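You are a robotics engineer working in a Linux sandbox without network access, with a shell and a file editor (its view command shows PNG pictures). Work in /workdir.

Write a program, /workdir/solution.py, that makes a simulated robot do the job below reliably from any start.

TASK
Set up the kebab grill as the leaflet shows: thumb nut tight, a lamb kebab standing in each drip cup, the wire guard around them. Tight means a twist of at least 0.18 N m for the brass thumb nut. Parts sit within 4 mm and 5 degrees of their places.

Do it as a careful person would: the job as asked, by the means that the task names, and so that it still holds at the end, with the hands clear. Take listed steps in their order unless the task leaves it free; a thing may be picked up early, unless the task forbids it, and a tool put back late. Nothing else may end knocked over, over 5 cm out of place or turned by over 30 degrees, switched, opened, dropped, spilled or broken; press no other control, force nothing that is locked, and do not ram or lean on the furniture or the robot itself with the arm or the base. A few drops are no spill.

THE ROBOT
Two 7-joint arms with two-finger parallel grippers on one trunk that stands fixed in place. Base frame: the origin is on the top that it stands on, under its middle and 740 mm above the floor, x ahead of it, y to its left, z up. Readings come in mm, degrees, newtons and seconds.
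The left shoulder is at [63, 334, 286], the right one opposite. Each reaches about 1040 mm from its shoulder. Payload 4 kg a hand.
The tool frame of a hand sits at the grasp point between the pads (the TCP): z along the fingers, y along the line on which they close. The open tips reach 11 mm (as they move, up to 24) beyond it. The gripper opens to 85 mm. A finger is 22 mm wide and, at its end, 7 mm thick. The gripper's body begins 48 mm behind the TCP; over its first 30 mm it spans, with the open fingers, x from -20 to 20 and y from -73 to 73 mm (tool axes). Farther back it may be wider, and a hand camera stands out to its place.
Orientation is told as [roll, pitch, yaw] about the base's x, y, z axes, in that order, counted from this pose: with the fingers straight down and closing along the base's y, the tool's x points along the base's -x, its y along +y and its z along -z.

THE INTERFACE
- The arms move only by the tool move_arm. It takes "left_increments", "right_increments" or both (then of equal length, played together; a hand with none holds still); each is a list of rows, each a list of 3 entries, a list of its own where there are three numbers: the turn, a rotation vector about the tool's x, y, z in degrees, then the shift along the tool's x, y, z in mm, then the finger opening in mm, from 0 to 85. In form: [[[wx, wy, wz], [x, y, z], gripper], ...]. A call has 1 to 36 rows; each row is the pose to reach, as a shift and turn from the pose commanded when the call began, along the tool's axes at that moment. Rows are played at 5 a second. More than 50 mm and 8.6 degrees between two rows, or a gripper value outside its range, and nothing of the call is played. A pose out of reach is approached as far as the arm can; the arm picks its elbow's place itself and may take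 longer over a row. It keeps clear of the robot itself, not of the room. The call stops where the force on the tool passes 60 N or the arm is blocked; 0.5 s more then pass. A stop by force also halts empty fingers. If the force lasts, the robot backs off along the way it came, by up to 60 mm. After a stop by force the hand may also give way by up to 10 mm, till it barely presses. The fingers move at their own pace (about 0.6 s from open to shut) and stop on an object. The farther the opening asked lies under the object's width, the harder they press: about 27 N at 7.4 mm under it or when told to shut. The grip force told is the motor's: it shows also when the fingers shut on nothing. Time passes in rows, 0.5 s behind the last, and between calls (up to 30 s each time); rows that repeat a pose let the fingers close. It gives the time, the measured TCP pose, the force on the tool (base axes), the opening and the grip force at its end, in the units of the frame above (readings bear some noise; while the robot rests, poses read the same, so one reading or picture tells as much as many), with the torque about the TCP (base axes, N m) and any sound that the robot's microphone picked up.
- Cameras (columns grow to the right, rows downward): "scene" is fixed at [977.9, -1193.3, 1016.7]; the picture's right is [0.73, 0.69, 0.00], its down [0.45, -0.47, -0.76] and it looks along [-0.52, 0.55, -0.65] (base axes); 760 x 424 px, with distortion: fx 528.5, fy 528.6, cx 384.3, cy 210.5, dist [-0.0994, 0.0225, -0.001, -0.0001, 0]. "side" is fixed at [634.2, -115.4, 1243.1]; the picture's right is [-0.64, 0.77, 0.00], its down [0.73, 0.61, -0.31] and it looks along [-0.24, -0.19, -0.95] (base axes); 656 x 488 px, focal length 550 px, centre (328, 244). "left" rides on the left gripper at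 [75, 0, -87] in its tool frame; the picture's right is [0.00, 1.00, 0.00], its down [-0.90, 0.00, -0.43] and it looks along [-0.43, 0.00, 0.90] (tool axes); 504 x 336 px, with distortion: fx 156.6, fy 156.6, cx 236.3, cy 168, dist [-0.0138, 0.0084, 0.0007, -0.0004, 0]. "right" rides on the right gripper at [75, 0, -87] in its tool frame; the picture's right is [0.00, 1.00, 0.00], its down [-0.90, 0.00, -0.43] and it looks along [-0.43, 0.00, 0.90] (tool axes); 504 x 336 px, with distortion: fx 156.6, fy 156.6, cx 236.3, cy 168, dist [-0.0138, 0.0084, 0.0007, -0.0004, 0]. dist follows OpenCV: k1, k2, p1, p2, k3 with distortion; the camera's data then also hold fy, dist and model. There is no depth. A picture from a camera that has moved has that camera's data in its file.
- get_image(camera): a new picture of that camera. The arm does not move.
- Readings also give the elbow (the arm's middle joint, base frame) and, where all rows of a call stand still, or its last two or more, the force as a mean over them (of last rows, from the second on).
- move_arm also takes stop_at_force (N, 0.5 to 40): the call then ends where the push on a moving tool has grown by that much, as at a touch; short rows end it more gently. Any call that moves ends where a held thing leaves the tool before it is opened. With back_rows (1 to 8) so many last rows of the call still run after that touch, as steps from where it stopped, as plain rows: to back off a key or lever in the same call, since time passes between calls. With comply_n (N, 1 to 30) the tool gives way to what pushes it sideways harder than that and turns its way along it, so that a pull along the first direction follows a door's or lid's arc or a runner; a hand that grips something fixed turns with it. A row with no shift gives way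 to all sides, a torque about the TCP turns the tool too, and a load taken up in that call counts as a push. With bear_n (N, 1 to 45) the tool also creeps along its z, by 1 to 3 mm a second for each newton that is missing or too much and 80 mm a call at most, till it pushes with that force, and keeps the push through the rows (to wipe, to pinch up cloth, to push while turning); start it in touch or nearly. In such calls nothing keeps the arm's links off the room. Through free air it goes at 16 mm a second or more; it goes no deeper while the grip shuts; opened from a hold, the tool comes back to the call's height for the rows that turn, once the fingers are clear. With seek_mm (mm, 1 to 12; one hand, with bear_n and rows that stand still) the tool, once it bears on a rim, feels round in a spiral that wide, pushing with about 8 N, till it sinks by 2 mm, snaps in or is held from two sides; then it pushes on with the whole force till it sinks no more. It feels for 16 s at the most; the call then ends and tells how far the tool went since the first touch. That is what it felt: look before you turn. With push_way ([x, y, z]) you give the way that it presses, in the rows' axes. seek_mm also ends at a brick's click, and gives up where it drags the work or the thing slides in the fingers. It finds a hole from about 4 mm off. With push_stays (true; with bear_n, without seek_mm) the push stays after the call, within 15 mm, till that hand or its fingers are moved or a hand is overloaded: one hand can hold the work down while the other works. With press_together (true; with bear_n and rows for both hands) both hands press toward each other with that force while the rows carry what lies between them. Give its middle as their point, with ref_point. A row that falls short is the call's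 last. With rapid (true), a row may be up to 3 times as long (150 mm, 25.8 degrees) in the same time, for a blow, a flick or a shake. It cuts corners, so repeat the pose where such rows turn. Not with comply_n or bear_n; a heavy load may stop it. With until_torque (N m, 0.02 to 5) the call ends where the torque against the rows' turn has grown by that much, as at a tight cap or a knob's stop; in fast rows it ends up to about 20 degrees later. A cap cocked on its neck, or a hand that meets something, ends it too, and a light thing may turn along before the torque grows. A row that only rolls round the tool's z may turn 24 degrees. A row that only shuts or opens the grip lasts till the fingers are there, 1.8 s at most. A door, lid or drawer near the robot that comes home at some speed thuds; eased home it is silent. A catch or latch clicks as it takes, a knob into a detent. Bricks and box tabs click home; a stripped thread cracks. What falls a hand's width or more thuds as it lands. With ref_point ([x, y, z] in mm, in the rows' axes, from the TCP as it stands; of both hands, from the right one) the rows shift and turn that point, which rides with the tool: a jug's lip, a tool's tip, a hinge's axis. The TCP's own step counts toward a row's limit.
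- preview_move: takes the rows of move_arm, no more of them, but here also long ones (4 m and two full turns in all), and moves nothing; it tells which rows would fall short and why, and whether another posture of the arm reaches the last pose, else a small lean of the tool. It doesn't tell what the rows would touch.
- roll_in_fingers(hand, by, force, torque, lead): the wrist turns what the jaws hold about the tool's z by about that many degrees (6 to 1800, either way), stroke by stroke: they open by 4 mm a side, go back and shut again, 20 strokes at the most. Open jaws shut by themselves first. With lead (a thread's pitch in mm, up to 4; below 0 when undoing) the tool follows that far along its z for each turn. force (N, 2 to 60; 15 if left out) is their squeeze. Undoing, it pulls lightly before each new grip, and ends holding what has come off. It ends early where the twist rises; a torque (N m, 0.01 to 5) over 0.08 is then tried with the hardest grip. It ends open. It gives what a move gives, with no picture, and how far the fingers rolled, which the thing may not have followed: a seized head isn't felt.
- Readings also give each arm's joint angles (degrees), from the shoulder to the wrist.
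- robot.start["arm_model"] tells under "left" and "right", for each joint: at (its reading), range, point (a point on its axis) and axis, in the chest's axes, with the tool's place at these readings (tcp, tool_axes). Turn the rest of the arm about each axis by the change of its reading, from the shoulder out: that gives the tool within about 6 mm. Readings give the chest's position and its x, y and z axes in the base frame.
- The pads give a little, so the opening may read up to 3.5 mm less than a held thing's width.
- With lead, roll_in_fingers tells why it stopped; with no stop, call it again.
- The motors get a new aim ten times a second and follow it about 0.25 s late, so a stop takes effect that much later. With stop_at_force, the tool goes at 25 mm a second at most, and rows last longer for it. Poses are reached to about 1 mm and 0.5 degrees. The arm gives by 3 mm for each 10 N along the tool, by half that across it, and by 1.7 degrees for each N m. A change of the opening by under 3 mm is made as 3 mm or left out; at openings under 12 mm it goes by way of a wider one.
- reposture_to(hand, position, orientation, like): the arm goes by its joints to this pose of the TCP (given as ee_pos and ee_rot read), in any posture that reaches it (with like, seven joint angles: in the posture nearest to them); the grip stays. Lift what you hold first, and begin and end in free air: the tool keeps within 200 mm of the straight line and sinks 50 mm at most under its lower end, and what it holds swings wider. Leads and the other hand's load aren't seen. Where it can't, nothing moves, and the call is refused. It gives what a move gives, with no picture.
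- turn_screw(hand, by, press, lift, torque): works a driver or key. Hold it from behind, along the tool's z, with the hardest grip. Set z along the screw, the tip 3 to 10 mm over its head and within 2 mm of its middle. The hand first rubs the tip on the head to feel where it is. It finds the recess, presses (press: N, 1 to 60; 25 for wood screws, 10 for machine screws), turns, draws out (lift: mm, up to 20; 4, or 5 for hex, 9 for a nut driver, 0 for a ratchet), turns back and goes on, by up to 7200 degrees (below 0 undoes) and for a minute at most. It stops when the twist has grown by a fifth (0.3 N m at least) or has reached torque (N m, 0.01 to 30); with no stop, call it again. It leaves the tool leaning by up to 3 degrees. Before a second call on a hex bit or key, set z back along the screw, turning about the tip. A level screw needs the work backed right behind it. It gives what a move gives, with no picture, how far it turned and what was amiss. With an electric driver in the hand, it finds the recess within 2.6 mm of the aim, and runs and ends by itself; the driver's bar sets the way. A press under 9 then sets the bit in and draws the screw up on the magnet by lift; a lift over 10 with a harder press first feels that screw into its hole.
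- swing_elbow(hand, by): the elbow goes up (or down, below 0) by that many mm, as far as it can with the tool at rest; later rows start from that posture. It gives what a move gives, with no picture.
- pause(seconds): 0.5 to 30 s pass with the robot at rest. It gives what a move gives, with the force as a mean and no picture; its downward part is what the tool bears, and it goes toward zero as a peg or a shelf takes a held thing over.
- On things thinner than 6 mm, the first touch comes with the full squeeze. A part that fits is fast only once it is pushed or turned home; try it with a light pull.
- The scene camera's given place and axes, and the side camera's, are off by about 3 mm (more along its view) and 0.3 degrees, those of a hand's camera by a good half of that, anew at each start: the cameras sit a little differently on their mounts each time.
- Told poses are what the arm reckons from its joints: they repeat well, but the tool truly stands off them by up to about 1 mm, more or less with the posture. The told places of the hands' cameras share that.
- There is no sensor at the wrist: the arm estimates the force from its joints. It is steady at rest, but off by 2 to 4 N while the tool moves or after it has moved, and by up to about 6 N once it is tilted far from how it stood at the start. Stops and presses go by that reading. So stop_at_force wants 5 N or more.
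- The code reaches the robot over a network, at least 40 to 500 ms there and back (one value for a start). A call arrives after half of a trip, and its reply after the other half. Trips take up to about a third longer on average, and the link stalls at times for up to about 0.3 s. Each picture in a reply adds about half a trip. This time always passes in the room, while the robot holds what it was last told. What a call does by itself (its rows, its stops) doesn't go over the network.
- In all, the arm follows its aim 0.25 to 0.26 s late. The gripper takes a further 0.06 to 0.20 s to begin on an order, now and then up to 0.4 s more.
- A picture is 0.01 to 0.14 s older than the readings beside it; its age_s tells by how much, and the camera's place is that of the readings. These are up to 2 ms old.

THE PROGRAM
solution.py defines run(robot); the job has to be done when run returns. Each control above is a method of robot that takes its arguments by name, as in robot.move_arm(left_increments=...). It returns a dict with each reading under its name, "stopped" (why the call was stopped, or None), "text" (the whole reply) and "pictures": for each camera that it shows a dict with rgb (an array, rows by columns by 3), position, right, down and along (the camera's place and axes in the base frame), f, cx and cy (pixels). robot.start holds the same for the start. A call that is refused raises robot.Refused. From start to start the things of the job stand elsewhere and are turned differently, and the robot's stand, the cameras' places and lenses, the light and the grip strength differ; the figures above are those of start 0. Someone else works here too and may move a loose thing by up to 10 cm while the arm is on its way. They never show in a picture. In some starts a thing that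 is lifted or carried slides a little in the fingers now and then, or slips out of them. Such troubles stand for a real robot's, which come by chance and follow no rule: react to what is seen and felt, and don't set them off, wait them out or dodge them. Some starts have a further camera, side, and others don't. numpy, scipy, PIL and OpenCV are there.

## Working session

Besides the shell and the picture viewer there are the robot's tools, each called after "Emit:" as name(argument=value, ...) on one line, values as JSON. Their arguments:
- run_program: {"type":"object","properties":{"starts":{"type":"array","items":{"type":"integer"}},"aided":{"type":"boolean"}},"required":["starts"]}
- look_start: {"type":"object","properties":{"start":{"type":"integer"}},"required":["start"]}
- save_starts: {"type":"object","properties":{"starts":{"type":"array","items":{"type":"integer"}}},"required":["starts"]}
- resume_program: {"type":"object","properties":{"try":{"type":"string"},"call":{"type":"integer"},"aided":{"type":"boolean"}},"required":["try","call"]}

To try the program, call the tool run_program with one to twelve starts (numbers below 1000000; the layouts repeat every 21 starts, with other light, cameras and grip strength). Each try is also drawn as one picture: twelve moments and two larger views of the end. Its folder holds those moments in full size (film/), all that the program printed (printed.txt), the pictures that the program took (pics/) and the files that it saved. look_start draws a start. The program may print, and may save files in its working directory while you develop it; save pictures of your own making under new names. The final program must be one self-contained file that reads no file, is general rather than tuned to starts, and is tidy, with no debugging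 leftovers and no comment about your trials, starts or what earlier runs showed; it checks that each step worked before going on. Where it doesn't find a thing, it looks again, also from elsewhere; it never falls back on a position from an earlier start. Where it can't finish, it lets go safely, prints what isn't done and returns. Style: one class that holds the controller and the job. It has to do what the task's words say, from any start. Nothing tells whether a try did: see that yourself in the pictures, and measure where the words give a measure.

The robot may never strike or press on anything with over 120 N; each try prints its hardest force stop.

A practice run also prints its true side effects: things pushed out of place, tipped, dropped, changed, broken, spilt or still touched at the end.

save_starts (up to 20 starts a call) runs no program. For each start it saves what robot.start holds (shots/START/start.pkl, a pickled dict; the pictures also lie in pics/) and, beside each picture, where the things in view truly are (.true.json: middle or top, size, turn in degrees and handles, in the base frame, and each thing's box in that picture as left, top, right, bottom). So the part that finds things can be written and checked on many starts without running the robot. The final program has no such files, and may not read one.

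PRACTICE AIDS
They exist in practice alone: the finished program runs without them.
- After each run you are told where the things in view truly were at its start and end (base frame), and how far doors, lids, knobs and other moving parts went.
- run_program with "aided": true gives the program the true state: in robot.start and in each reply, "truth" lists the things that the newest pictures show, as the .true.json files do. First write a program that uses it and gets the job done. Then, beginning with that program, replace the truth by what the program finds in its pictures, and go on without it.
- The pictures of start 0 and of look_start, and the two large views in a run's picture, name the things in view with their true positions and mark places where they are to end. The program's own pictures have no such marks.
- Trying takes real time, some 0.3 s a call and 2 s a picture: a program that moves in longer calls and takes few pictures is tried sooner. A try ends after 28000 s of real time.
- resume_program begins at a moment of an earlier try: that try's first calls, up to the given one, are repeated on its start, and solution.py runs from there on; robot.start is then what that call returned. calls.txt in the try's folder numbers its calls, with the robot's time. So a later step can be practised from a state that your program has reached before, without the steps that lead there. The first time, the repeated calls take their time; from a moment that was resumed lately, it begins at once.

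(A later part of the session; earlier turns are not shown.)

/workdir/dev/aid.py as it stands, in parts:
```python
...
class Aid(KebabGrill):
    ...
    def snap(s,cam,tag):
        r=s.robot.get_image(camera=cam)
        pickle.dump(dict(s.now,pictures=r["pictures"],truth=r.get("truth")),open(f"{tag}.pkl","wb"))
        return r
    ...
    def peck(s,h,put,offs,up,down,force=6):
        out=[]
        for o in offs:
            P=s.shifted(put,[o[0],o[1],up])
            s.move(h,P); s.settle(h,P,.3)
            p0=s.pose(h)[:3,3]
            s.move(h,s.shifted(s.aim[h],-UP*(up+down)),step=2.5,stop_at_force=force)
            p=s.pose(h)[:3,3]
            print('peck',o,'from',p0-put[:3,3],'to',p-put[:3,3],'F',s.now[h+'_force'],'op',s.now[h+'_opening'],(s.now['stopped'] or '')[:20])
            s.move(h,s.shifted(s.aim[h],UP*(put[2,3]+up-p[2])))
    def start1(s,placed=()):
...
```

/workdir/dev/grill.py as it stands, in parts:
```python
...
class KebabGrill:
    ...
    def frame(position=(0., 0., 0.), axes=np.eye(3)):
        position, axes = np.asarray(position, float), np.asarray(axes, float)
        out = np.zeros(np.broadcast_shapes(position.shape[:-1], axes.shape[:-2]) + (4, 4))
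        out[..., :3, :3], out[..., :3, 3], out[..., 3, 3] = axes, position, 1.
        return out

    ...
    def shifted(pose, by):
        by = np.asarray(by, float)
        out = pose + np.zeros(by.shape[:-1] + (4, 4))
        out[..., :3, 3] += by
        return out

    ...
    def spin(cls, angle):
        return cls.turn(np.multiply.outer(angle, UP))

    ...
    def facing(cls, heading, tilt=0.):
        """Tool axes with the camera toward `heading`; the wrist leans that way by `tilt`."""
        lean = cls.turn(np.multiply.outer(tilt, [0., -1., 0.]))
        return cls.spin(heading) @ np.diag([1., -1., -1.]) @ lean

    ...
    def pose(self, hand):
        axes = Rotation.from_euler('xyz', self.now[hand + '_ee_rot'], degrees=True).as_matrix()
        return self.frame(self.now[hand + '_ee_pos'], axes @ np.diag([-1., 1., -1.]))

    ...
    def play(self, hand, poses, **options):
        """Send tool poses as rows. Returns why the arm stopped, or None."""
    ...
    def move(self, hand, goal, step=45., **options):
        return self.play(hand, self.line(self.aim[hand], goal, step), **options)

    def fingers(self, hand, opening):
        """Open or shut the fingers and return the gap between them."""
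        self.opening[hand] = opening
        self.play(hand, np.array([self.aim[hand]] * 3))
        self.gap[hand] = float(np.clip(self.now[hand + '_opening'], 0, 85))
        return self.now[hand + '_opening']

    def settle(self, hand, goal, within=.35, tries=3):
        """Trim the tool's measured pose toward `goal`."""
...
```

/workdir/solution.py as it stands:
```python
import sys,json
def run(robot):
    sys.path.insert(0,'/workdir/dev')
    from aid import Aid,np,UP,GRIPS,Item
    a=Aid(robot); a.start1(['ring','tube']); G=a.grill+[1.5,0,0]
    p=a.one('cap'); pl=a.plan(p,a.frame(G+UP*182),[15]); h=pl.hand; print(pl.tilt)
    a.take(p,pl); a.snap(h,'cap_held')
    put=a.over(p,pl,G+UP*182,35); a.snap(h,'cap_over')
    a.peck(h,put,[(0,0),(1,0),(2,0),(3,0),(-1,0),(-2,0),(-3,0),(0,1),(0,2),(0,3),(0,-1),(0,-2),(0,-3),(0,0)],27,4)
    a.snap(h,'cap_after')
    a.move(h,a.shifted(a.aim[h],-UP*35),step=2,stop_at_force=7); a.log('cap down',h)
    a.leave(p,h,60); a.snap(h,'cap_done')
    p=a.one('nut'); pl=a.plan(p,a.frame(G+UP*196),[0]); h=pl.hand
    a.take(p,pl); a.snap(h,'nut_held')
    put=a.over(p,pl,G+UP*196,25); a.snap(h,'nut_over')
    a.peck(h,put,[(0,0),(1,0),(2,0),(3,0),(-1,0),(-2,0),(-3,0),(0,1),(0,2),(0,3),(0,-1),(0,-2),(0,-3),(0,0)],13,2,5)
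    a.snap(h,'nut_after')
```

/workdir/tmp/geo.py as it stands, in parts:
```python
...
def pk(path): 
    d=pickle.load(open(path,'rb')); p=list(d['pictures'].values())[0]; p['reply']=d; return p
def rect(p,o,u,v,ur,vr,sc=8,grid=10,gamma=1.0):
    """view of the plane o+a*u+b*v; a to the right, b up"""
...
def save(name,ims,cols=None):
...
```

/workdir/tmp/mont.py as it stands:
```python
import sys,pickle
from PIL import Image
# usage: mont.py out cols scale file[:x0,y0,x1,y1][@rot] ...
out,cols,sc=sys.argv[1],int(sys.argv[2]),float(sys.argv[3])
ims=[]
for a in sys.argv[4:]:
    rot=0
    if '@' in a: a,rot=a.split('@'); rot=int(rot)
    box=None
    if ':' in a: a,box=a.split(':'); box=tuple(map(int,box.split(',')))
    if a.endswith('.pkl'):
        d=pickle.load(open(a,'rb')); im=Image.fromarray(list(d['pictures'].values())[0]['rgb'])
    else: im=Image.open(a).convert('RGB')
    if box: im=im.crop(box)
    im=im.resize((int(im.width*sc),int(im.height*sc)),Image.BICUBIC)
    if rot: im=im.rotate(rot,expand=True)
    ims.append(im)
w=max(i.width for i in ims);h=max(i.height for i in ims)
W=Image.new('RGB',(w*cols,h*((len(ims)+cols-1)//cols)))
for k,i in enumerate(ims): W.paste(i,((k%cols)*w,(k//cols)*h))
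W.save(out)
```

Emit:
resume_program(try="010_start1", call=82)

```text
start 1: the program ran to its end; ended at 316 s after 175 calls; force stops 0; side effects: grill nut is still touched; picture: runs/011_start1/film.png
truly, at the start (base frame, mm): orange grill base middle [295.0, -300.0, 102.0], turned 90.0 degrees; ceramic ring middle [194.0, -484.0, 9.0], turned -20.0 degrees; glass tube middle [186.0, -611.0, 65.0], turned 93.0 degrees; tube cap middle [282.0, -503.0, 17.0], turned 93.0 degrees; drip cup middle [400.0, -792.0, 17.0], turned 35.0 degrees; lamb kebab middle [433.0, -129.0, 100.0], turned 90.0 degrees; drip cup middle [463.0, -644.0, 27.0], turned -145.0 degrees; lamb kebab middle [373.0, -132.0, 100.0], turned 140.0 degrees; drip cup middle [425.0, -553.0, 27.0], turned 90.0 degrees; lamb kebab middle [313.0, -129.0, 100.0], turned -170.0 degrees; drip cup middle [487.0, -486.0, 18.0], turned 163.0 degrees; lamb kebab middle [257.0, -133.0, 100.0], turned -120.0 degrees; drip cup middle [296.0, -703.0, 27.0], turned 84.0 degrees; lamb kebab middle [407.0, -81.0, 100.0], turned -70.0 degrees; drip cup middle [246.0, -794.0, 17.0], turned -96.0 degrees; lamb kebab middle [347.0, -77.0, 100.0], turned -20.0 degrees
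truly, at the end (base frame, mm): orange grill base middle [295.0, -300.0, 102.0], turned 90.0 degrees; ceramic ring middle [295.0, -299.0, 57.0], turned -69.0 degrees; glass tube middle [291.0, -294.0, 129.0], turned 28.0 degrees; tube cap middle [294.0, -300.0, 201.0], turned 104.0 degrees; drip cup middle [400.0, -792.0, 17.0], turned 35.0 degrees; lamb kebab middle [433.0, -129.0, 100.0], turned 90.0 degrees; drip cup middle [463.0, -644.0, 27.0], turned -145.0 degrees; lamb kebab middle [373.0, -132.0, 100.0], turned 140.0 degrees; drip cup middle [425.0, -553.0, 27.0], turned 90.0 degrees; lamb kebab middle [313.0, -129.0, 100.0], turned -170.0 degrees; drip cup middle [487.0, -486.0, 18.0], turned 163.0 degrees; lamb kebab middle [257.0, -133.0, 100.0], turned -120.0 degrees; drip cup middle [296.0, -703.0, 27.0], turned 84.0 degrees; lamb kebab middle [407.0, -81.0, 100.0], turned -70.0 degrees; drip cup middle [246.0, -794.0, 17.0], turned -96.0 degrees; lamb kebab middle [347.0, -77.0, 100.0], turned -20.0 degrees
lies on the row's line, as far along as the tool got
left at [ 296.01 -300.23  192.52]
[227.6] away r p=[300.0, -302.4, 278.6] r=[-0.4, -15.3, 140.1] F=[-1.2, 1.3, -1.1] T=[-0.17, -0.15, -0.01] op=62.1 gf=0.1 q=[-41.4, 3.9, -38.0, 111.2, -7.2, 77.9, -34.5] stop=None
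[237.7] down r p=[442.9, -722.0, 37.4] r=[0.2, -0.2, -139.9] F=[-1.1, 1.3, 2.1] T=[-0.23, -0.3, 0.27] op=50.0 gf=0.0 q=[-64.8, 54.9, -35.5, 83.2, 36.5, 53.4, 58.9] stop=None
[239.2] shut r p=[442.8, -722.3, 37.8] r=[0.3, -0.1, -140.0] F=[-1.1, 1.2, 2.1] T=[-0.23, -0.34, 0.26] op=29.9 gf=26.7 q=[-64.8, 54.9, -35.5, 83.2, 36.5, 53.4, 59.0] stop=None
[240.3] up r p=[442.0, -722.1, 112.2] r=[0.2, -0.1, -140.0] F=[-1.7, 0.0, -3.0] T=[0.04, -0.22, 0.03] op=29.9 gf=26.8 q=[-66.1, 48.8, -38.3, 80.1, 32.1, 62.0, 62.3] stop=None
[244.4] over r p=[296.5, -299.8, 248.5] r=[0.4, -0.4, -180.0] F=[-0.3, 0.8, -2.3] T=[-0.02, -0.33, -0.14] op=29.6 gf=26.6 q=[-45.4, -6.1, -47.0, 121.8, -4.6, 62.8, 0.7] stop=None
peck (0, 0) from [ 0.22 -0.55 12.8 ] to [ 0.32 -0.25 12.6 ] F [-1.7, 1.5, 0.2] op 29.6 stopped in row 2 (ri
peck (1, 0) from [ 1.22 -0.85 12.7 ] to [ 1.42 -0.55 12.6 ] F [-3.0, 1.7, 0.7] op 29.6 stopped in row 3 (ri
peck (2, 0) from [ 2.82 -0.55 12.8 ] to [ 3.02 -0.05 12.7 ] F [-3.2, 1.8, -0.8] op 29.6 stopped in row 2 (ri
peck (3, 0) from [ 3.02  0.25 13.4 ] to [ 3.12  0.05 12.7 ] F [-2.8, 2.0, 0.1] op 29.6 stopped in row 2 (ri
peck (-1, 0) from [-1.38  0.75 13.  ] to [-0.68  0.65 12.5 ] F [-4.1, -0.2, 2.0] op 29.6 stopped in row 2 (ri
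peck (-2, 0) from [-1.38 -0.05 13.6 ] to [-1.08  0.15 12.5 ] F [-2.0, 1.7, -0.7] op 29.6 stopped in row 2 (ri
peck (-3, 0) from [-2.88  0.15 12.9 ] to [-2.88  0.45 12.5 ] F [-2.8, 0.1, -1.0] op 29.6 stopped in row 2 (ri
peck (0, 1) from [ 0.22  0.95 12.3 ] to [ 0.62  0.55 12.3 ] F [-0.8, 0.4, -0.1] op 29.6 stopped in row 3 (ri
peck (0, 2) from [-0.08  1.95 12.9 ] to [-0.28  1.95 12.3 ] F [-1.1, -0.3, 0.0] op 29.6 stopped in row 2 (ri
peck (0, 3) from [ 0.02  2.85 12.8 ] to [-0.18  2.75 12.4 ] F [-0.8, -0.6, -1.2] op 29.6 stopped in row 2 (ri
peck (0, -1) from [ 0.02 -1.05 13.6 ] to [ 0.22 -0.85 12.5 ] F [-2.6, 2.0, -0.1] op 29.6 stopped in row 2 (ri
peck (0, -2) from [ 1.22 -2.05 13.  ] to [ 1.32 -2.25 12.7 ] F [-3.1, 1.2, -0.5] op 29.6 stopped in row 2 (ri
peck (0, -3) from [ 0.02 -3.65 12.9 ] to [ 0.42 -3.65 12.8 ] F [-2.6, 1.4, 0.5] op 29.6 stopped in row 2 (ri
peck (0, 0) from [ 0.32  0.45 13.1 ] to [ 0.62  0.65 12.4 ] F [-1.0, 1.4, -1.0] op 29.6 stopped in row 2 (ri
```

```bash
cd /workdir; cut -c1-170 runs/011_start1/printed.txt | head -32; r=runs/011_start1; python tmp/mont.py tmp/a.png 3 3 $r/{cap_held,cap_over,cap_after,cap_done,nut_held,nut_over}.pkl:150,120,330,260 2>/dev/null || python tmp/mont.py tmp/a.png 3 3 $(for n in cap_held cap_over cap_after cap_done nut_held nut_over; do echo $r/$n.pkl:150,120,330,260; done)
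```

```text
15
[129.2] down r p=[285.4, -505.8, 36.4] r=[0.0, -15.2, 140.2] F=[-1.5, 0.7, 1.5] T=[-0.26, -0.43, -0.1] op=68.0 gf=0.1 q=[-56.2, 39.2, -24.7, 121.0, 21.9, 40.2, -24.3] sto
[130.9] shut r p=[285.5, -505.8, 36.2] r=[0.0, -15.2, 140.2] F=[-1.3, 1.1, 1.6] T=[-0.3, -0.4, -0.1] op=49.6 gf=26.7 q=[-56.2, 39.2, -24.7, 121.0, 21.9, 40.2, -24.3] stop
[132.0] up r p=[285.3, -506.0, 111.9] r=[0.0, -15.1, 140.1] F=[0.1, 0.0, -1.1] T=[0.08, -0.14, 0.08] op=49.6 gf=26.0 q=[-60.3, 29.2, -29.5, 117.6, 15.0, 52.8, -18.5] stop
[134.9] over r p=[299.7, -302.8, 243.4] r=[0.0, -15.3, 140.4] F=[-1.2, -0.4, -1.8] T=[0.17, -0.01, 0.07] op=49.6 gf=26.5 q=[-43.7, 7.7, -42.9, 115.5, -4.6, 70.8, -37.1] s
peck (0, 0) from [-0.44  0.07 26.6 ] to [-0.64  0.27 13.1 ] F [-0.5, 2.2, 0.9] op 49.6 stopped in row 8 (ri
peck (1, 0) from [ 0.86 -0.23 26.8 ] to [-1.04  0.37 12.9 ] F [-2.6, 2.5, 1.9] op 49.6 stopped in row 8 (ri
peck (2, 0) from [ 2.06  0.67 26.8 ] to [ 2.56  0.37 21.7 ] F [-1.3, 0.5, -0.8] op 49.6 stopped in row 4 (ri
peck (3, 0) from [ 2.36  0.27 26.9 ] to [ 3.06  0.17 21.8 ] F [-0.2, 1.1, -0.3] op 49.6 stopped in row 4 (ri
peck (-1, 0) from [-1.04 -0.13 26.9 ] to [-1.34  0.27 13.1 ] F [-0.8, 2.0, -0.5] op 49.6 stopped in row 8 (ri
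peck (-2, 0) from [-2.24  0.07 26.8 ] to [-1.64  0.27 11.8 ] F [0.1, 2.7, 1.4] op 49.6 stopped in row 8 (ri
peck (-3, 0) from [-3.04 -0.23 26.7 ] to [-2.64  0.57 11.8 ] F [-0.5, 2.5, 1.5] op 49.6 stopped in row 8 (ri
peck (0, 1) from [-0.54  0.67 27.  ] to [-1.14  0.97 11.8 ] F [-1.7, 1.4, 2.2] op 49.6 stopped in row 8 (ri
peck (0, 2) from [ 0.26  1.87 26.1 ] to [ 1.16  2.27 20.8 ] F [-1.2, 2.1, 0.1] op 49.1 stopped in row 5 (ri
peck (0, 3) from [-0.44  3.37 26.9 ] to [-1.44  1.87 10.9 ] F [-1.5, -0.7, 0.6] op 49.1 stopped in row 9 (ri
peck (0, -1) from [-0.24 -1.33 27.1 ] to [-0.04 -0.83 20.7 ] F [-3.4, 0.1, 0.1] op 49.1 stopped in row 4 (ri
peck (0, -2) from [-0.54 -1.63 27.2 ] to [ 0.06 -1.63 20.2 ] F [-1.8, 1.7, 0.0] op 49.1 stopped in row 5 (ri
peck (0, -3) from [-0.24 -3.03 26.9 ] to [ 0.36 -2.83 20.  ] F [-1.7, 2.8, 0.0] op 48.8 stopped in row 5 (ri
peck (0, 0) from [-0.64 -0.13 27.  ] to [ 0.06 -0.53 10.6 ] F [-0.1, 0.6, -1.5] op 47.6 stopped in row 9 (ri
[225.0] cap down r p=[299.4, -303.3, 218.7] r=[-0.4, -15.4, 140.2] F=[-0.1, 2.7, 2.6] T=[-0.56, -0.01, 0.04] op=47.6 gf=22.1 q=[-39.8, 9.8, -38.9, 118.6, -4.2, 65.6, -37.
left at [ 296.01 -300.23  192.52]
[227.6] away r p=[300.0, -302.4, 278.6] r=[-0.4, -15.3, 140.1] F=[-1.2, 1.3, -1.1] T=[-0.17, -0.15, -0.01] op=62.1 gf=0.1 q=[-41.4, 3.9, -38.0, 111.2, -7.2, 77.9, -34.5] 
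[237.7] down r p=[442.9, -722.0, 37.4] r=[0.2, -0.2, -139.9] F=[-1.1, 1.3, 2.1] T=[-0.23, -0.3, 0.27] op=50.0 gf=0.0 q=[-64.8, 54.9, -35.5, 83.2, 36.5, 53.4, 58.9] stop=N
[239.2] shut r p=[442.8, -722.3, 37.8] r=[0.3, -0.1, -140.0] F=[-1.1, 1.2, 2.1] T=[-0.23, -0.34, 0.26] op=29.9 gf=26.7 q=[-64.8, 54.9, -35.5, 83.2, 36.5, 53.4, 59.0] stop
[240.3] up r p=[442.0, -722.1, 112.2] r=[0.2, -0.1, -140.0] F=[-1.7, 0.0, -3.0] T=[0.04, -0.22, 0.03] op=29.9 gf=26.8 q=[-66.1, 48.8, -38.3, 80.1, 32.1, 62.0, 62.3] stop=
[244.4] over r p=[296.5, -299.8, 248.5] r=[0.4, -0.4, -180.0] F=[-0.3, 0.8, -2.3] T=[-0.02, -0.33, -0.14] op=29.6 gf=26.6 q=[-45.4, -6.1, -47.0, 121.8, -4.6, 62.8, 0.7] s
peck (0, 0) from [ 0.22 -0.55 12.8 ] to [ 0.32 -0.25 12.6 ] F [-1.7, 1.5, 0.2] op 29.6 stopped in row 2 (ri
peck (1, 0) from [ 1.22 -0.85 12.7 ] to [ 1.42 -0.55 12.6 ] F [-3.0, 1.7, 0.7] op 29.6 stopped in row 3 (ri
peck (2, 0) from [ 2.82 -0.55 12.8 ] to [ 3.02 -0.05 12.7 ] F [-3.2, 1.8, -0.8] op 29.6 stopped in row 2 (ri
peck (3, 0) from [ 3.02  0.25 13.4 ] to [ 3.12  0.05 12.7 ] F [-2.8, 2.0, 0.1] op 29.6 stopped in row 2 (ri
peck (-1, 0) from [-1.38  0.75 13.  ] to [-0.68  0.65 12.5 ] F [-4.1, -0.2, 2.0] op 29.6 stopped in row 2 (ri
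peck (-2, 0) from [-1.38 -0.05 13.6 ] to [-1.08  0.15 12.5 ] F [-2.0, 1.7, -0.7] op 29.6 stopped in row 2 (ri
```

View /workdir/tmp/a.png

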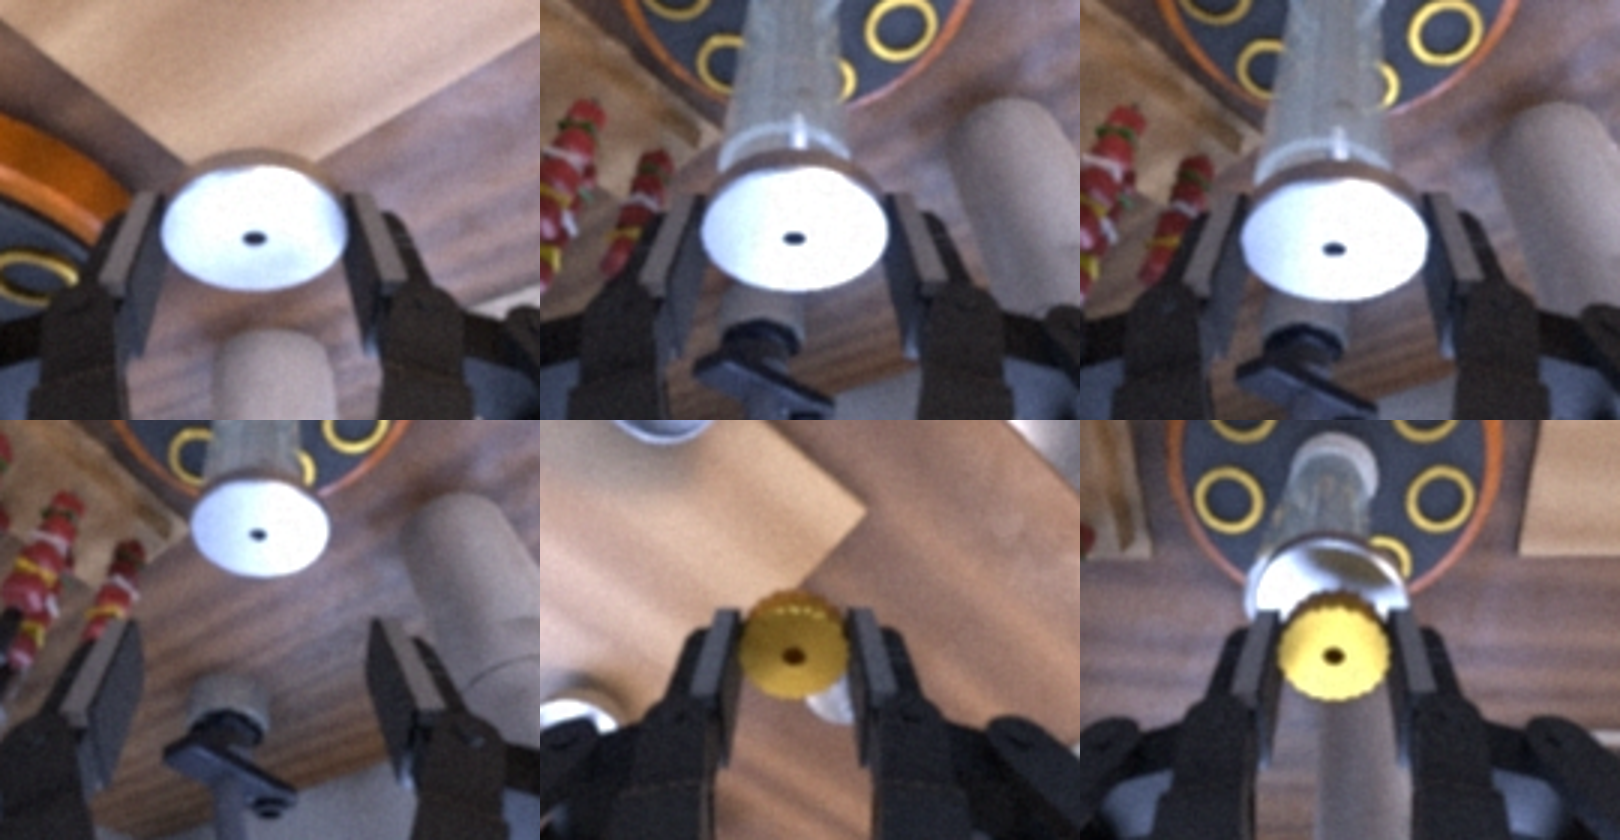

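```bash
cd /workdir; wc -l runs/010_start1/calls.txt; tail -3 runs/010_start1/calls.txt; sed -i 's/a.peck(h,put,\[(0,0),(1,0),(2,0),(3,0),(-1,0),(-2,0),(-3,0),(0,1),(0,2),(0,3),(0,-1),(0,-2),(0,-3),(0,0)\],27,4)/a.move(h,a.shifted(put,[-1.2,.6,27]));a.settle(h,a.shifted(put,[-1.2,.6,27]))/' solution.py; sed -i 's/step=2.5,stop_at_force=force/step=1.2,stop_at_force=force/' dev/aid.py; cat solution.py | tail -12
```

```text
106 runs/010_start1/calls.txt
104 148.0 s move_arm
105 149.1 s move_arm
106 149.3 s get_image
    p=a.one('cap'); pl=a.plan(p,a.frame(G+UP*182),[15]); h=pl.hand; print(pl.tilt)
    a.take(p,pl); a.snap(h,'cap_held')
    put=a.over(p,pl,G+UP*182,35); a.snap(h,'cap_over')
    a.move(h,a.shifted(put,[-1.2,.6,27]));a.settle(h,a.shifted(put,[-1.2,.6,27]))
    a.snap(h,'cap_after')
    a.move(h,a.shifted(a.aim[h],-UP*35),step=2,stop_at_force=7); a.log('cap down',h)
    a.leave(p,h,60); a.snap(h,'cap_done')
    p=a.one('nut'); pl=a.plan(p,a.frame(G+UP*196),[0]); h=pl.hand
    a.take(p,pl); a.snap(h,'nut_held')
    put=a.over(p,pl,G+UP*196,25); a.snap(h,'nut_over')
    a.peck(h,put,[(0,0),(1,0),(2,0),(3,0),(-1,0),(-2,0),(-3,0),(0,1),(0,2),(0,3),(0,-1),(0,-2),(0,-3),(0,0)],13,2,5)
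    a.snap(h,'nut_after')
```

Emit:
resume_program(try="010_start1", call=106)

```text
start 1: the program ran to its end; ended at 269 s after 101 calls; force stops 0; side effects: grill nut is still touched; picture: runs/012_start1/film.png
truly, at the start (base frame, mm): orange grill base middle [295.0, -300.0, 102.0], turned 90.0 degrees; ceramic ring middle [194.0, -484.0, 9.0], turned -20.0 degrees; glass tube middle [186.0, -611.0, 65.0], turned 93.0 degrees; tube cap middle [282.0, -503.0, 17.0], turned 93.0 degrees; drip cup middle [400.0, -792.0, 17.0], turned 35.0 degrees; lamb kebab middle [433.0, -129.0, 100.0], turned 90.0 degrees; drip cup middle [463.0, -644.0, 27.0], turned -145.0 degrees; lamb kebab middle [373.0, -132.0, 100.0], turned 140.0 degrees; drip cup middle [425.0, -553.0, 27.0], turned 90.0 degrees; lamb kebab middle [313.0, -129.0, 100.0], turned -170.0 degrees; drip cup middle [487.0, -486.0, 18.0], turned 163.0 degrees; lamb kebab middle [257.0, -133.0, 100.0], turned -120.0 degrees; drip cup middle [296.0, -703.0, 27.0], turned 84.0 degrees; lamb kebab middle [407.0, -81.0, 100.0], turned -70.0 degrees; drip cup middle [246.0, -794.0, 17.0], turned -96.0 degrees; lamb kebab middle [347.0, -77.0, 100.0], turned -20.0 degrees
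truly, at the end (base frame, mm): orange grill base middle [295.0, -300.0, 102.0], turned 90.0 degrees; ceramic ring middle [295.0, -300.0, 57.0], turned -69.0 degrees; glass tube middle [296.0, -301.0, 123.0], turned 27.0 degrees; tube cap middle [295.0, -300.0, 189.0], turned 93.0 degrees; drip cup middle [400.0, -792.0, 17.0], turned 35.0 degrees; lamb kebab middle [433.0, -129.0, 100.0], turned 90.0 degrees; drip cup middle [463.0, -644.0, 27.0], turned -145.0 degrees; lamb kebab middle [373.0, -132.0, 100.0], turned 140.0 degrees; drip cup middle [425.0, -553.0, 27.0], turned 90.0 degrees; lamb kebab middle [313.0, -129.0, 100.0], turned -170.0 degrees; drip cup middle [487.0, -486.0, 18.0], turned 163.0 degrees; lamb kebab middle [257.0, -133.0, 100.0], turned -120.0 degrees; drip cup middle [296.0, -703.0, 27.0], turned 84.0 degrees; lamb kebab middle [407.0, -81.0, 100.0], turned -70.0 degrees; drip cup middle [246.0, -794.0, 17.0], turned -96.0 degrees; lamb kebab middle [347.0, -77.0, 100.0], turned -20.0 degrees
commanded pose now lies on the row's line, as far along as the tool got
left at [ 294.71 -300.07  182.01]
[171.4] away r p=[298.2, -301.8, 268.5] r=[0.1, -15.2, 140.3] F=[-2.1, 0.6, -1.1] T=[0.08, -0.18, 0.02] op=61.5 gf=0.1 q=[-41.7, 4.8, -39.5, 112.5, -6.3, 76.0, -35.5] stop=None
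[181.2] down r p=[443.5, -722.3, 37.6] r=[0.0, 0.2, -139.9] F=[-1.0, 0.7, 1.8] T=[0.07, -0.07, 0.1] op=49.6 gf=0.1 q=[-65.8, 55.7, -37.5, 82.7, 37.8, 54.5, 58.4] stop=None
[183.0] shut r p=[443.4, -722.2, 37.5] r=[0.0, 0.2, -139.9] F=[-1.2, 1.4, 2.2] T=[0.04, -0.04, 0.12] op=29.9 gf=26.6 q=[-65.8, 55.7, -37.4, 82.8, 37.8, 54.5, 58.3] stop=None
[184.1] up r p=[442.6, -723.0, 113.1] r=[0.0, 0.2, -139.9] F=[-1.7, -0.6, -4.2] T=[0.06, -0.08, 0.14] op=29.9 gf=27.3 q=[-67.1, 49.6, -40.3, 79.5, 33.3, 63.0, 61.8] stop=None
[191.0] over r p=[297.2, -300.9, 249.2] r=[-0.1, 0.4, -179.9] F=[-0.8, 2.8, -1.9] T=[-0.37, 0.04, 0.18] op=29.9 gf=27.0 q=[-49.4, -7.4, -48.7, 122.1, -6.4, 62.6, 3.9] stop=None
peck (0, 0) from [-0.11 -0.2  12.7 ] to [-0.71 -0.3   7.6 ] F [-2.6, 2.6, -0.6] op 29.9 stopped in row 8 (ri
peck (1, 0) from [ 1.29 -0.   13.2 ] to [ 0.09 -0.1   6.1 ] F [-2.4, 1.7, 1.2] op 29.9 stopped in row 8 (ri
peck (2, 0) from [ 2.19 -0.1  13.4 ] to [ 2.59 -0.3  10.2 ] F [0.3, 1.7, -0.5] op 29.6 stopped in row 5 (ri
peck (3, 0) from [ 2.99 -0.7  12.1 ] to [ 2.89 -0.5  10.3 ] F [-2.1, 2.3, 0.3] op 29.6 stopped in row 5 (ri
peck (-1, 0) from [-1.11 -0.   12.3 ] to [-0.51  0.1   8.5 ] F [-0.9, 0.5, 0.0] op 29.2 stopped in row 7 (ri
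peck (-2, 0) from [-1.91 -0.1  12.5 ] to [-2.21  0.3  10.5 ] F [-0.9, 1.1, 0.4] op 29.2 stopped in row 5 (ri
peck (-3, 0) from [-2.51  0.3  12.9 ] to [-2.21  0.5  10.3 ] F [-1.7, 1.6, 1.6] op 29.2 stopped in row 4 (ri
peck (0, 1) from [-0.51  1.3  13.5 ] to [-0.01  0.4  10.1 ] F [-1.9, 0.9, -0.2] op 28.1 stopped in row 5 (ri
peck (0, 2) from [-0.01  2.5  12.2 ] to [ 0.29  2.6  10.8 ] F [-2.1, 1.1, 1.7] op 28.1 stopped in row 5 (ri
peck (0, 3) from [ 0.79  3.5  12.7 ] to [ 1.39  3.3  10.7 ] F [-1.2, 1.7, 1.6] op 28.1 stopped in row 4 (ri
peck (0, -1) from [-0.01 -0.7  12.7 ] to [0.79 0.3  8.8 ] F [-3.0, 0.9, 2.3] op 28.1 stopped in row 6 (ri
peck (0, -2) from [ 0.29 -2.3  12.9 ] to [ 0.79 -2.2  11.  ] F [-1.6, 1.9, 0.3] op 28.1 stopped in row 5 (ri
peck (0, -3) from [ 0.19 -3.1  12.5 ] to [-0.41 -2.5  11.  ] F [-2.9, 1.4, -1.1] op 28.1 stopped in row 5 (ri
peck (0, 0) from [-0.61  0.1  13.  ] to [ 0.09 -0.1   9.1 ] F [-2.1, 2.4, -0.3] op 28.1 stopped in row 7 (ri
```

```bash
cd /workdir; cut -c1-170 runs/012_start1/printed.txt | head -8; tail -1 runs/012_start1/calls.txt; r=runs/012_start1; python tmp/mont.py tmp/a.png 3 3 $(for n in cap_held cap_over cap_after cap_done nut_held nut_over; do echo $r/$n.pkl:150,120,330,260; done)
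```

```text
15
[157.7] down r p=[285.1, -505.6, 36.5] r=[0.0, -15.2, 140.3] F=[0.1, 1.1, 0.6] T=[-0.28, -0.2, -0.04] op=68.0 gf=0.0 q=[-55.0, 38.8, -22.9, 121.1, 20.3, 39.7, -22.4] stop
[159.2] shut r p=[285.1, -505.5, 36.4] r=[0.0, -15.2, 140.3] F=[-0.2, 1.3, 0.7] T=[-0.26, -0.21, -0.05] op=49.6 gf=26.8 q=[-55.0, 38.8, -22.8, 121.1, 20.3, 39.7, -22.4] s
[160.4] up r p=[285.2, -506.5, 111.5] r=[0.0, -15.1, 140.3] F=[-0.9, 0.7, -1.4] T=[-0.06, -0.05, -0.13] op=49.6 gf=26.6 q=[-58.8, 28.8, -27.3, 117.7, 13.8, 52.5, -17.0] s
[163.1] over r p=[299.6, -302.5, 243.2] r=[0.2, -15.4, 140.3] F=[-1.2, 0.3, -2.0] T=[-0.09, -0.33, -0.07] op=49.6 gf=26.9 q=[-41.7, 7.7, -40.8, 115.5, -4.8, 70.9, -37.1] 
[168.6] cap down r p=[297.9, -302.6, 208.4] r=[0.2, -15.4, 140.3] F=[-1.5, 2.0, 1.1] T=[-0.32, -0.09, 0.09] op=49.6 gf=26.9 q=[-39.7, 11.1, -40.1, 119.8, -2.9, 63.6, -38.
left at [ 294.71 -300.07  182.01]
[171.4] away r p=[298.2, -301.8, 268.5] r=[0.1, -15.2, 140.3] F=[-2.1, 0.6, -1.1] T=[0.08, -0.18, 0.02] op=61.5 gf=0.1 q=[-41.7, 4.8, -39.5, 112.5, -6.3, 76.0, -35.5] sto
207 268.6 s get_image
```

```bash
cd /workdir; r=runs/012_start1; grep -n get_image $r/calls.txt | tail -8; sed -n 133,146p $r/calls.txt; python tmp/mont.py tmp/a.png 4 3 $(for n in cap_done nut_held nut_over nut_after; do echo $r/$n.pkl:170,110,310,260; done) runs/006_start13/nut_{pre,held,side,below}.pkl:170,110,310,260 2>/dev/null ||  python tmp/mont.py tmp/a.png 4 3 $(for n in cap_done nut_held nut_over nut_after; do echo $r/$n.pkl:170,110,310,260; done) $(for n in pre held side below; do echo runs/006_start13/nut_$n.pkl:170,110,310,260; done)
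```

```text
106:106 149.1 s get_image
115:115 160.6 s get_image
117:117 163.3 s get_image
119:119 164.6 s get_image
123:123 171.7 s get_image
132:132 184.3 s get_image
137:137 191.2 s get_image
207:207 268.6 s get_image
133 188.2 s move_arm
134 189.2 s move_arm
135 190.1 s move_arm
136 191.0 s move_arm
137 191.2 s get_image
138 192.3 s move_arm
139 193.2 s move_arm
140 195.4 s move_arm
141 196.4 s move_arm
142 197.3 s move_arm
143 199.6 s move_arm
144 200.7 s move_arm
145 201.6 s move_arm
146 202.6 s move_arm
```

View /workdir/tmp/a.png

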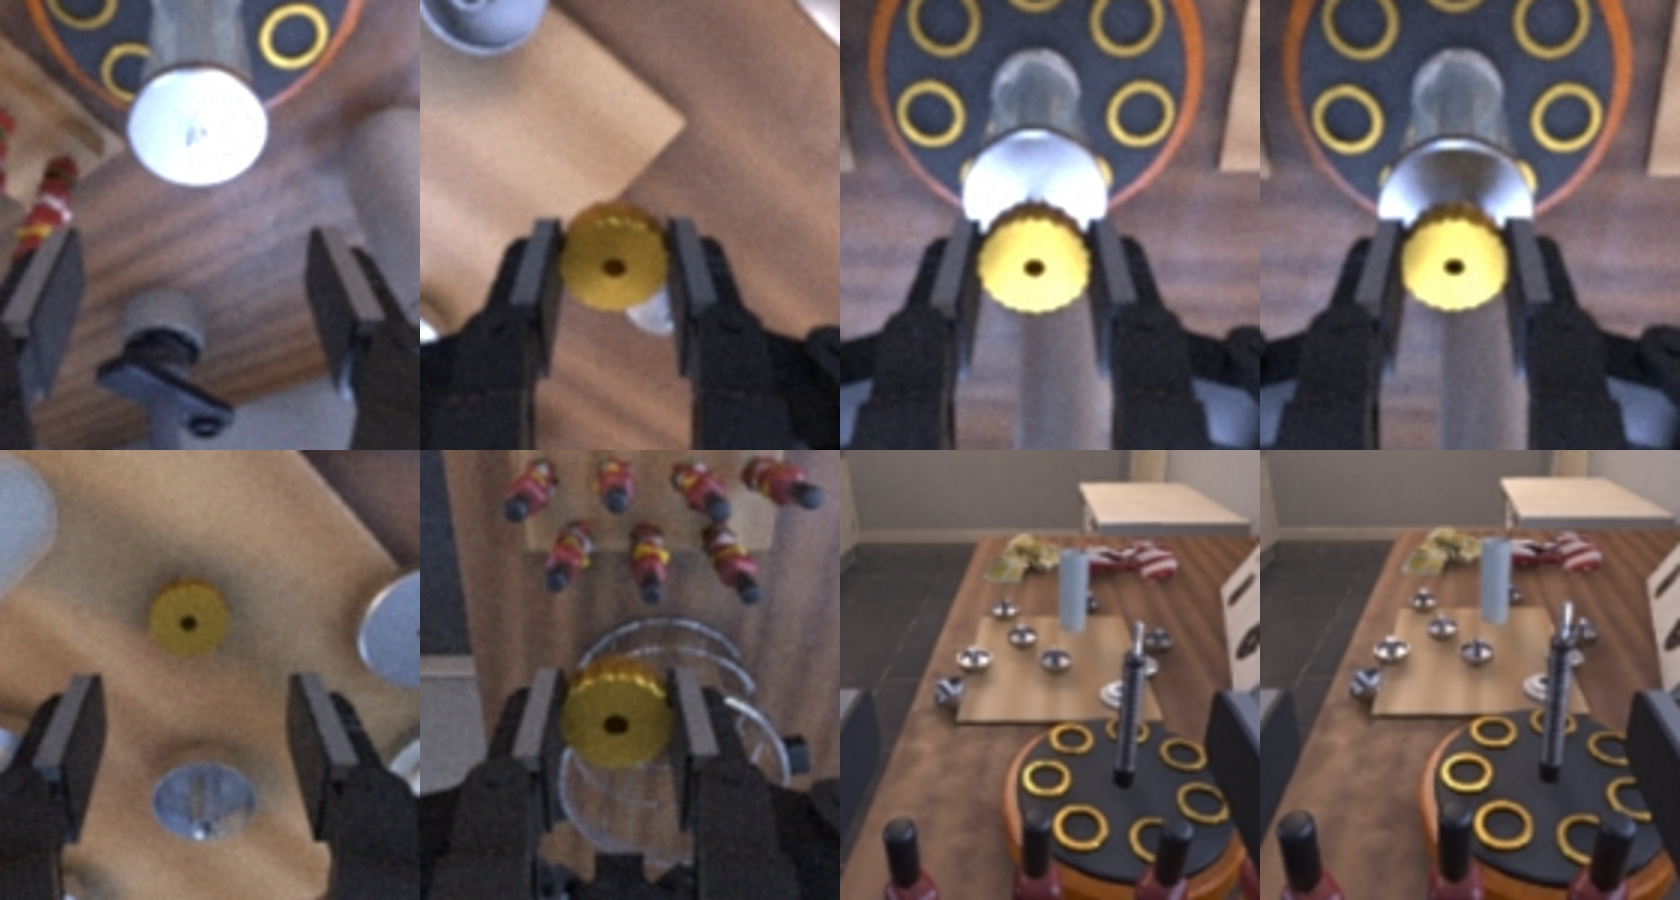

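```bash
cd /workdir; cat > solution.py <<'E'
import sys,json
def run(robot):
    sys.path.insert(0,'/workdir/dev')
    from aid import Aid,np,UP,GRIPS,Item
    a=Aid(robot); a.start1(['ring','tube','cap']); G=a.grill+[1.5,0,0]; h='right'
    def say(tag):
        a.aim[h]=a.pose(h); a.log(tag,h); print('   TEXT',[l for l in a.now['text'].split('\n') if not l.startswith(('left_','right_','chest','time'))])
    O=a.frame([330,-170,275],a.facing(-105.,-62.))
    a.move('left',a.shifted(O,[0,150,50])); a.move('left',O); a.snap('left','o0')
    P=a.pose(h); P[:3,3]=[296.5+2,-300+1,223.5+13]; a.move(h,P); a.settle(h,P)
    a.move(h,a.shifted(a.aim[h],-UP*10),step=1,stop_at_force=5); say('touch'); a.snap('left','o1')
    a.play(h,np.array([a.aim[h]]*3),bear_n=8,seek_mm=4); say('seek'); a.snap('left','o2')
    for i in range(3):
        a.now=robot.roll_in_fingers(hand=h,by=360,force=15,torque=.25,lead=1); say('roll'); a.snap('left',f'r{i}'); a.snap(h,f's{i}')
    for i in range(3,5):
        a.now=robot.roll_in_fingers(hand=h,by=1080,force=15,torque=.25,lead=1); say('roll'); a.snap('left',f'r{i}'); a.snap(h,f's{i}')
E
```

```text
(no output)
```

Emit:
resume_program(try="012_start1", call=137)

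```text
start 1: the program ran to its end; ended at 418 s after 26 calls; force stops 0; side effects: none; picture: runs/013_start1/film.png
truly, at the start (base frame, mm): orange grill base middle [295.0, -300.0, 102.0], turned 90.0 degrees; ceramic ring middle [194.0, -484.0, 9.0], turned -20.0 degrees; glass tube middle [186.0, -611.0, 65.0], turned 93.0 degrees; tube cap middle [282.0, -503.0, 17.0], turned 93.0 degrees; drip cup middle [400.0, -792.0, 17.0], turned 35.0 degrees; lamb kebab middle [433.0, -129.0, 100.0], turned 90.0 degrees; drip cup middle [463.0, -644.0, 27.0], turned -145.0 degrees; lamb kebab middle [373.0, -132.0, 100.0], turned 140.0 degrees; drip cup middle [425.0, -553.0, 27.0], turned 90.0 degrees; lamb kebab middle [313.0, -129.0, 100.0], turned -170.0 degrees; drip cup middle [487.0, -486.0, 18.0], turned 163.0 degrees; lamb kebab middle [257.0, -133.0, 100.0], turned -120.0 degrees; drip cup middle [296.0, -703.0, 27.0], turned 84.0 degrees; lamb kebab middle [407.0, -81.0, 100.0], turned -70.0 degrees; drip cup middle [246.0, -794.0, 17.0], turned -96.0 degrees; lamb kebab middle [347.0, -77.0, 100.0], turned -20.0 degrees
truly, at the end (base frame, mm): orange grill base middle [295.0, -300.0, 102.0], turned 90.0 degrees; ceramic ring middle [295.0, -301.0, 56.0], turned -69.0 degrees; glass tube middle [296.0, -302.0, 123.0], turned 27.0 degrees; tube cap middle [295.0, -301.0, 189.0], turned 93.0 degrees; drip cup middle [400.0, -792.0, 17.0], turned 35.0 degrees; lamb kebab middle [433.0, -129.0, 100.0], turned 90.0 degrees; drip cup middle [463.0, -644.0, 27.0], turned -145.0 degrees; lamb kebab middle [373.0, -132.0, 100.0], turned 140.0 degrees; drip cup middle [425.0, -553.0, 27.0], turned 90.0 degrees; lamb kebab middle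 [313.0, -129.0, 100.0], turned -170.0 degrees; drip cup middle [487.0, -486.0, 18.0], turned 163.0 degrees; lamb kebab middle [257.0, -133.0, 100.0], turned -120.0 degrees; drip cup middle [296.0, -703.0, 27.0], turned 84.0 degrees; lamb kebab middle [407.0, -81.0, 100.0], turned -70.0 degrees; drip cup middle [246.0, -794.0, 17.0], turned -96.0 degrees; lamb kebab middle [347.0, -77.0, 100.0], turned -20.0 degrees
[203.0] touch r p=[298.6, -299.7, 231.5] r=[-0.1, 0.4, -179.9] F=[0.5, 1.6, 0.0] T=[-0.2, 0.18, 0.02] op=29.9 gf=26.6 q=[-48.8, -4.7, -50.7, 124.4, -4.4, 58.3, 0.6] stop=stopped in row 8 (right hand): the force on the tool changed by as much as was asked; the commanded pose now lies on the row's line, as far along as the tool got
   TEXT ["right joints allow a turn about the tool's z of: [250.0, -180.0]", "stopped in row 8 (right hand): the force on the tool changed by as much as was asked; the commanded pose now lies on the row's line, as far along as the tool got"]
[214.6] seek r p=[296.5, -300.8, 228.5] r=[-0.4, 0.1, -179.7] F=[-2.4, 3.1, -1.6] T=[0.12, -0.5, -0.05] op=29.9 gf=26.6 q=[-47.8, -4.3, -49.5, 124.9, -4.4, 58.0, 1.0] stop=stopped in row 3 (right hand): it sank and bears again, or is held from two sides; the commanded pose is now the measured one
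   TEXT ["right joints allow a turn about the tool's z of: [260.0, -170.0]", 'the right tool went since the first touch: [-2.4, -1.2, -2.9]', 'stopped in row 3 (right hand): it sank and bears again, or is held from two sides; the commanded pose is now the measured one']
[239.8] roll r p=[295.8, -301.2, 228.1] r=[0.5, 0.1, 0.3] F=[-0.5, 2.5, 0.1] T=[-0.34, -0.26, 0.1] op=45.2 gf=0.1 q=[-74.4, -9.5, -69.3, 124.7, -10.9, 59.3, -168.7] stop=None
   TEXT ['fingers rolled: 360.0', 'strokes: 3']
[273.7] roll r p=[296.7, -300.9, 228.0] r=[0.9, 0.0, 0.2] F=[-3.4, 0.4, -1.0] T=[-0.05, -0.48, 0.22] op=44.9 gf=0.0 q=[-73.4, -8.8, -68.6, 124.7, -10.6, 59.0, -169.3] stop=None
   TEXT ['fingers rolled: 360.0', 'strokes: 3']
[317.0] roll r p=[296.3, -300.9, 226.6] r=[-1.4, 0.6, -179.0] F=[-2.4, 1.0, 0.4] T=[-0.08, -0.41, -0.02] op=44.9 gf=0.0 q=[-32.4, -4.1, -34.5, 125.9, -4.4, 56.9, 1.3] stop=None
   TEXT ['fingers rolled: 360.0', 'strokes: 4']
[381.2] roll r p=[295.9, -300.7, 223.0] r=[0.8, -1.0, 20.5] F=[-2.2, 0.6, -0.4] T=[0.08, -0.42, 0.02] op=45.2 gf=0.0 q=[-17.7, -3.6, -21.6, 126.8, -2.8, 55.9, -161.7] stop=None
   TEXT ['fingers rolled: 880.0', 'strokes: 6']
[417.7] roll r p=[295.6, -300.7, 221.8] r=[-1.5, 0.7, 171.0] F=[-0.8, 1.4, -1.1] T=[-0.21, 0.08, 0.01] op=42.0 gf=0.0 q=[-4.7, -3.9, -9.1, 127.5, -2.3, 55.3, -12.0] stop=the twist at the wrist rose to the torque asked for
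   TEXT ['fingers rolled: 183.0', 'strokes: 4', 'stopped: the twist at the wrist rose to the torque asked for']
```

```bash
cd /workdir; r=runs/013_start1; cut -c1-420 $r/printed.txt | head -6; python - <<'E'
import sys; sys.path.insert(0,'tmp')
from geo import *
ims=[]
for n in 'o0 o1 o2 r0 r1 r2 r3 r4'.split():
    p=pk(f'runs/013_start1/{n}.pkl'); ims.append(rect(p,[295,-300,0],p['right'],[0,0,1],(-35,35),(175,240),6,10))
save('tmp/a.png',ims,4)
E
```

```text
[203.0] touch r p=[298.6, -299.7, 231.5] r=[-0.1, 0.4, -179.9] F=[0.5, 1.6, 0.0] T=[-0.2, 0.18, 0.02] op=29.9 gf=26.6 q=[-48.8, -4.7, -50.7, 124.4, -4.4, 58.3, 0.6] stop=stopped in row 8 (right hand): the force on the tool changed by as much as was asked; the commanded pose now lies on the row's line, as far along as the tool got
   TEXT ["right joints allow a turn about the tool's z of: [250.0, -180.0]", "stopped in row 8 (right hand): the force on the tool changed by as much as was asked; the commanded pose now lies on the row's line, as far along as the tool got"]
[214.6] seek r p=[296.5, -300.8, 228.5] r=[-0.4, 0.1, -179.7] F=[-2.4, 3.1, -1.6] T=[0.12, -0.5, -0.05] op=29.9 gf=26.6 q=[-47.8, -4.3, -49.5, 124.9, -4.4, 58.0, 1.0] stop=stopped in row 3 (right hand): it sank and bears again, or is held from two sides; the commanded pose is now the measured one
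   TEXT ["right joints allow a turn about the tool's z of: [260.0, -170.0]", 'the right tool went since the first touch: [-2.4, -1.2, -2.9]', 'stopped in row 3 (right hand): it sank and bears again, or is held from two sides; the commanded pose is now the measured one']
[239.8] roll r p=[295.8, -301.2, 228.1] r=[0.5, 0.1, 0.3] F=[-0.5, 2.5, 0.1] T=[-0.34, -0.26, 0.1] op=45.2 gf=0.1 q=[-74.4, -9.5, -69.3, 124.7, -10.9, 59.3, -168.7] stop=None
   TEXT ['fingers rolled: 360.0', 'strokes: 3']
```

View /workdir/tmp/a.png

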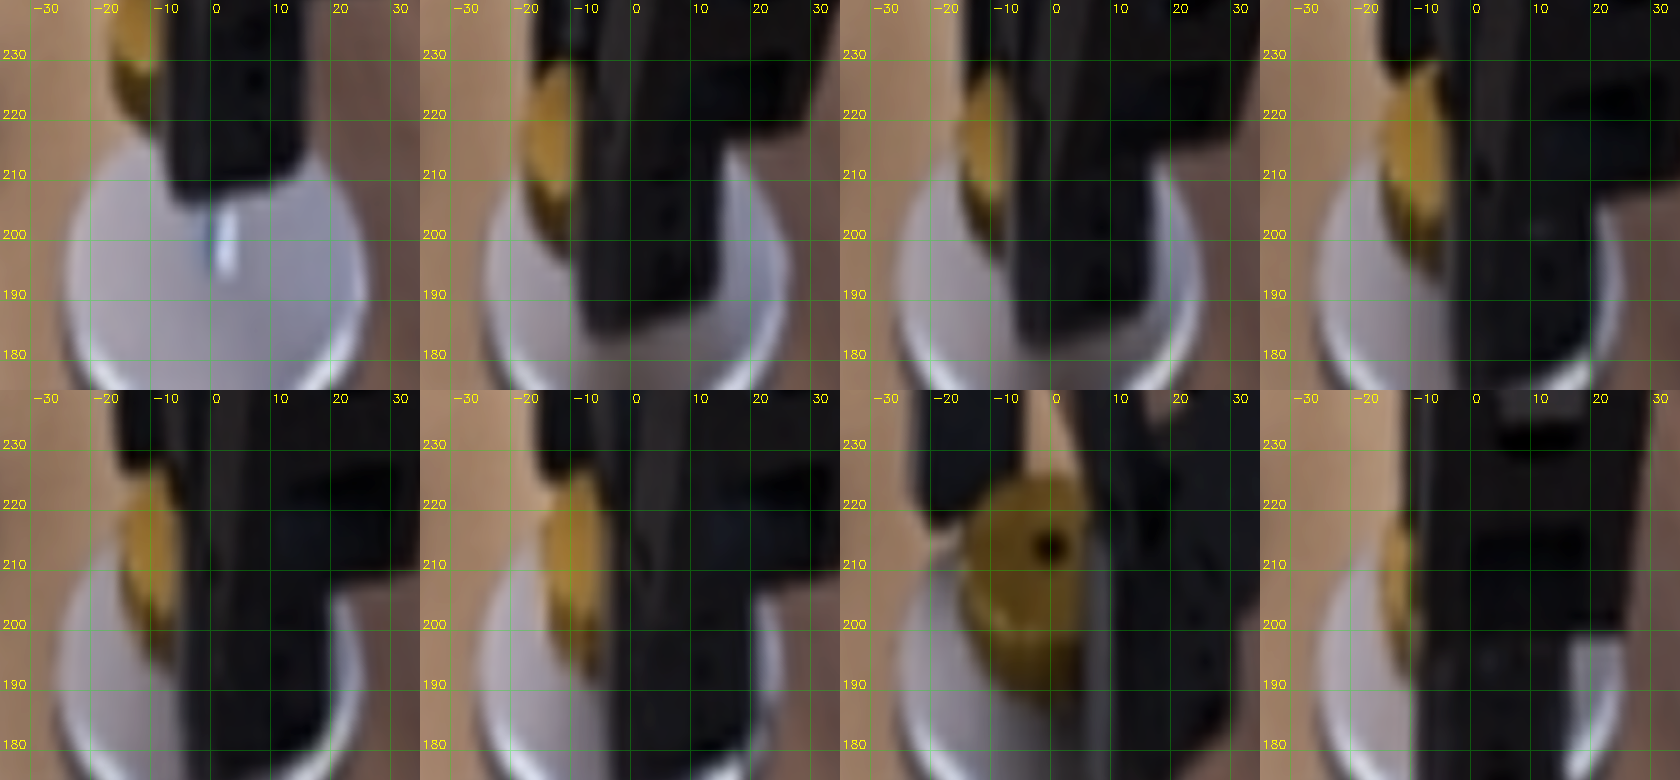

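```bash
cd /workdir; tail -1 runs/013_start1/calls.txt; cat > solution.py <<'E'
import sys,json
def run(robot):
    sys.path.insert(0,'/workdir/dev')
    from aid import Aid,np,UP,GRIPS,Item
    a=Aid(robot); a.start1(['ring','tube','cap']); h='right'
    def say(tag):
        a.aim[h]=a.pose(h); print(tag,a.now[h+'_ee_pos'],a.now[h+'_ee_rot'],[l for l in a.now['text'].split('\n') if not l.startswith(('left_','right_','chest','time','right joints'))])
    def steps(n,d):
        out=[]
        for i in range(n):
            a.play(h,np.array([a.aim[h]@a.frame(axes=a.spin(d))]*3))
            out.append((round(a.now[h+'_joint angles'][6],1),a.now[h+'_torque'][2]))
        print(out)
    P=a.frame([295.9,-300.8,223.5],a.facing(-20.)); a.move(h,P); a.settle(h,P)
    steps(5,2.); steps(5,-2.)
    a.fingers(h,0); print('shut',a.now[h+'_opening'],a.now[h+'_torque'])
    steps(10,1.5); a.fingers(h,45); a.snap(h,'a')
    for t in (.3,.4,.6):
        a.now=robot.roll_in_fingers(hand=h,by=180,force=15,torque=t,lead=1); say(f'roll {t}'); a.snap(h,f's{t}')
E
```

```text
163 418.2 s get_image
```

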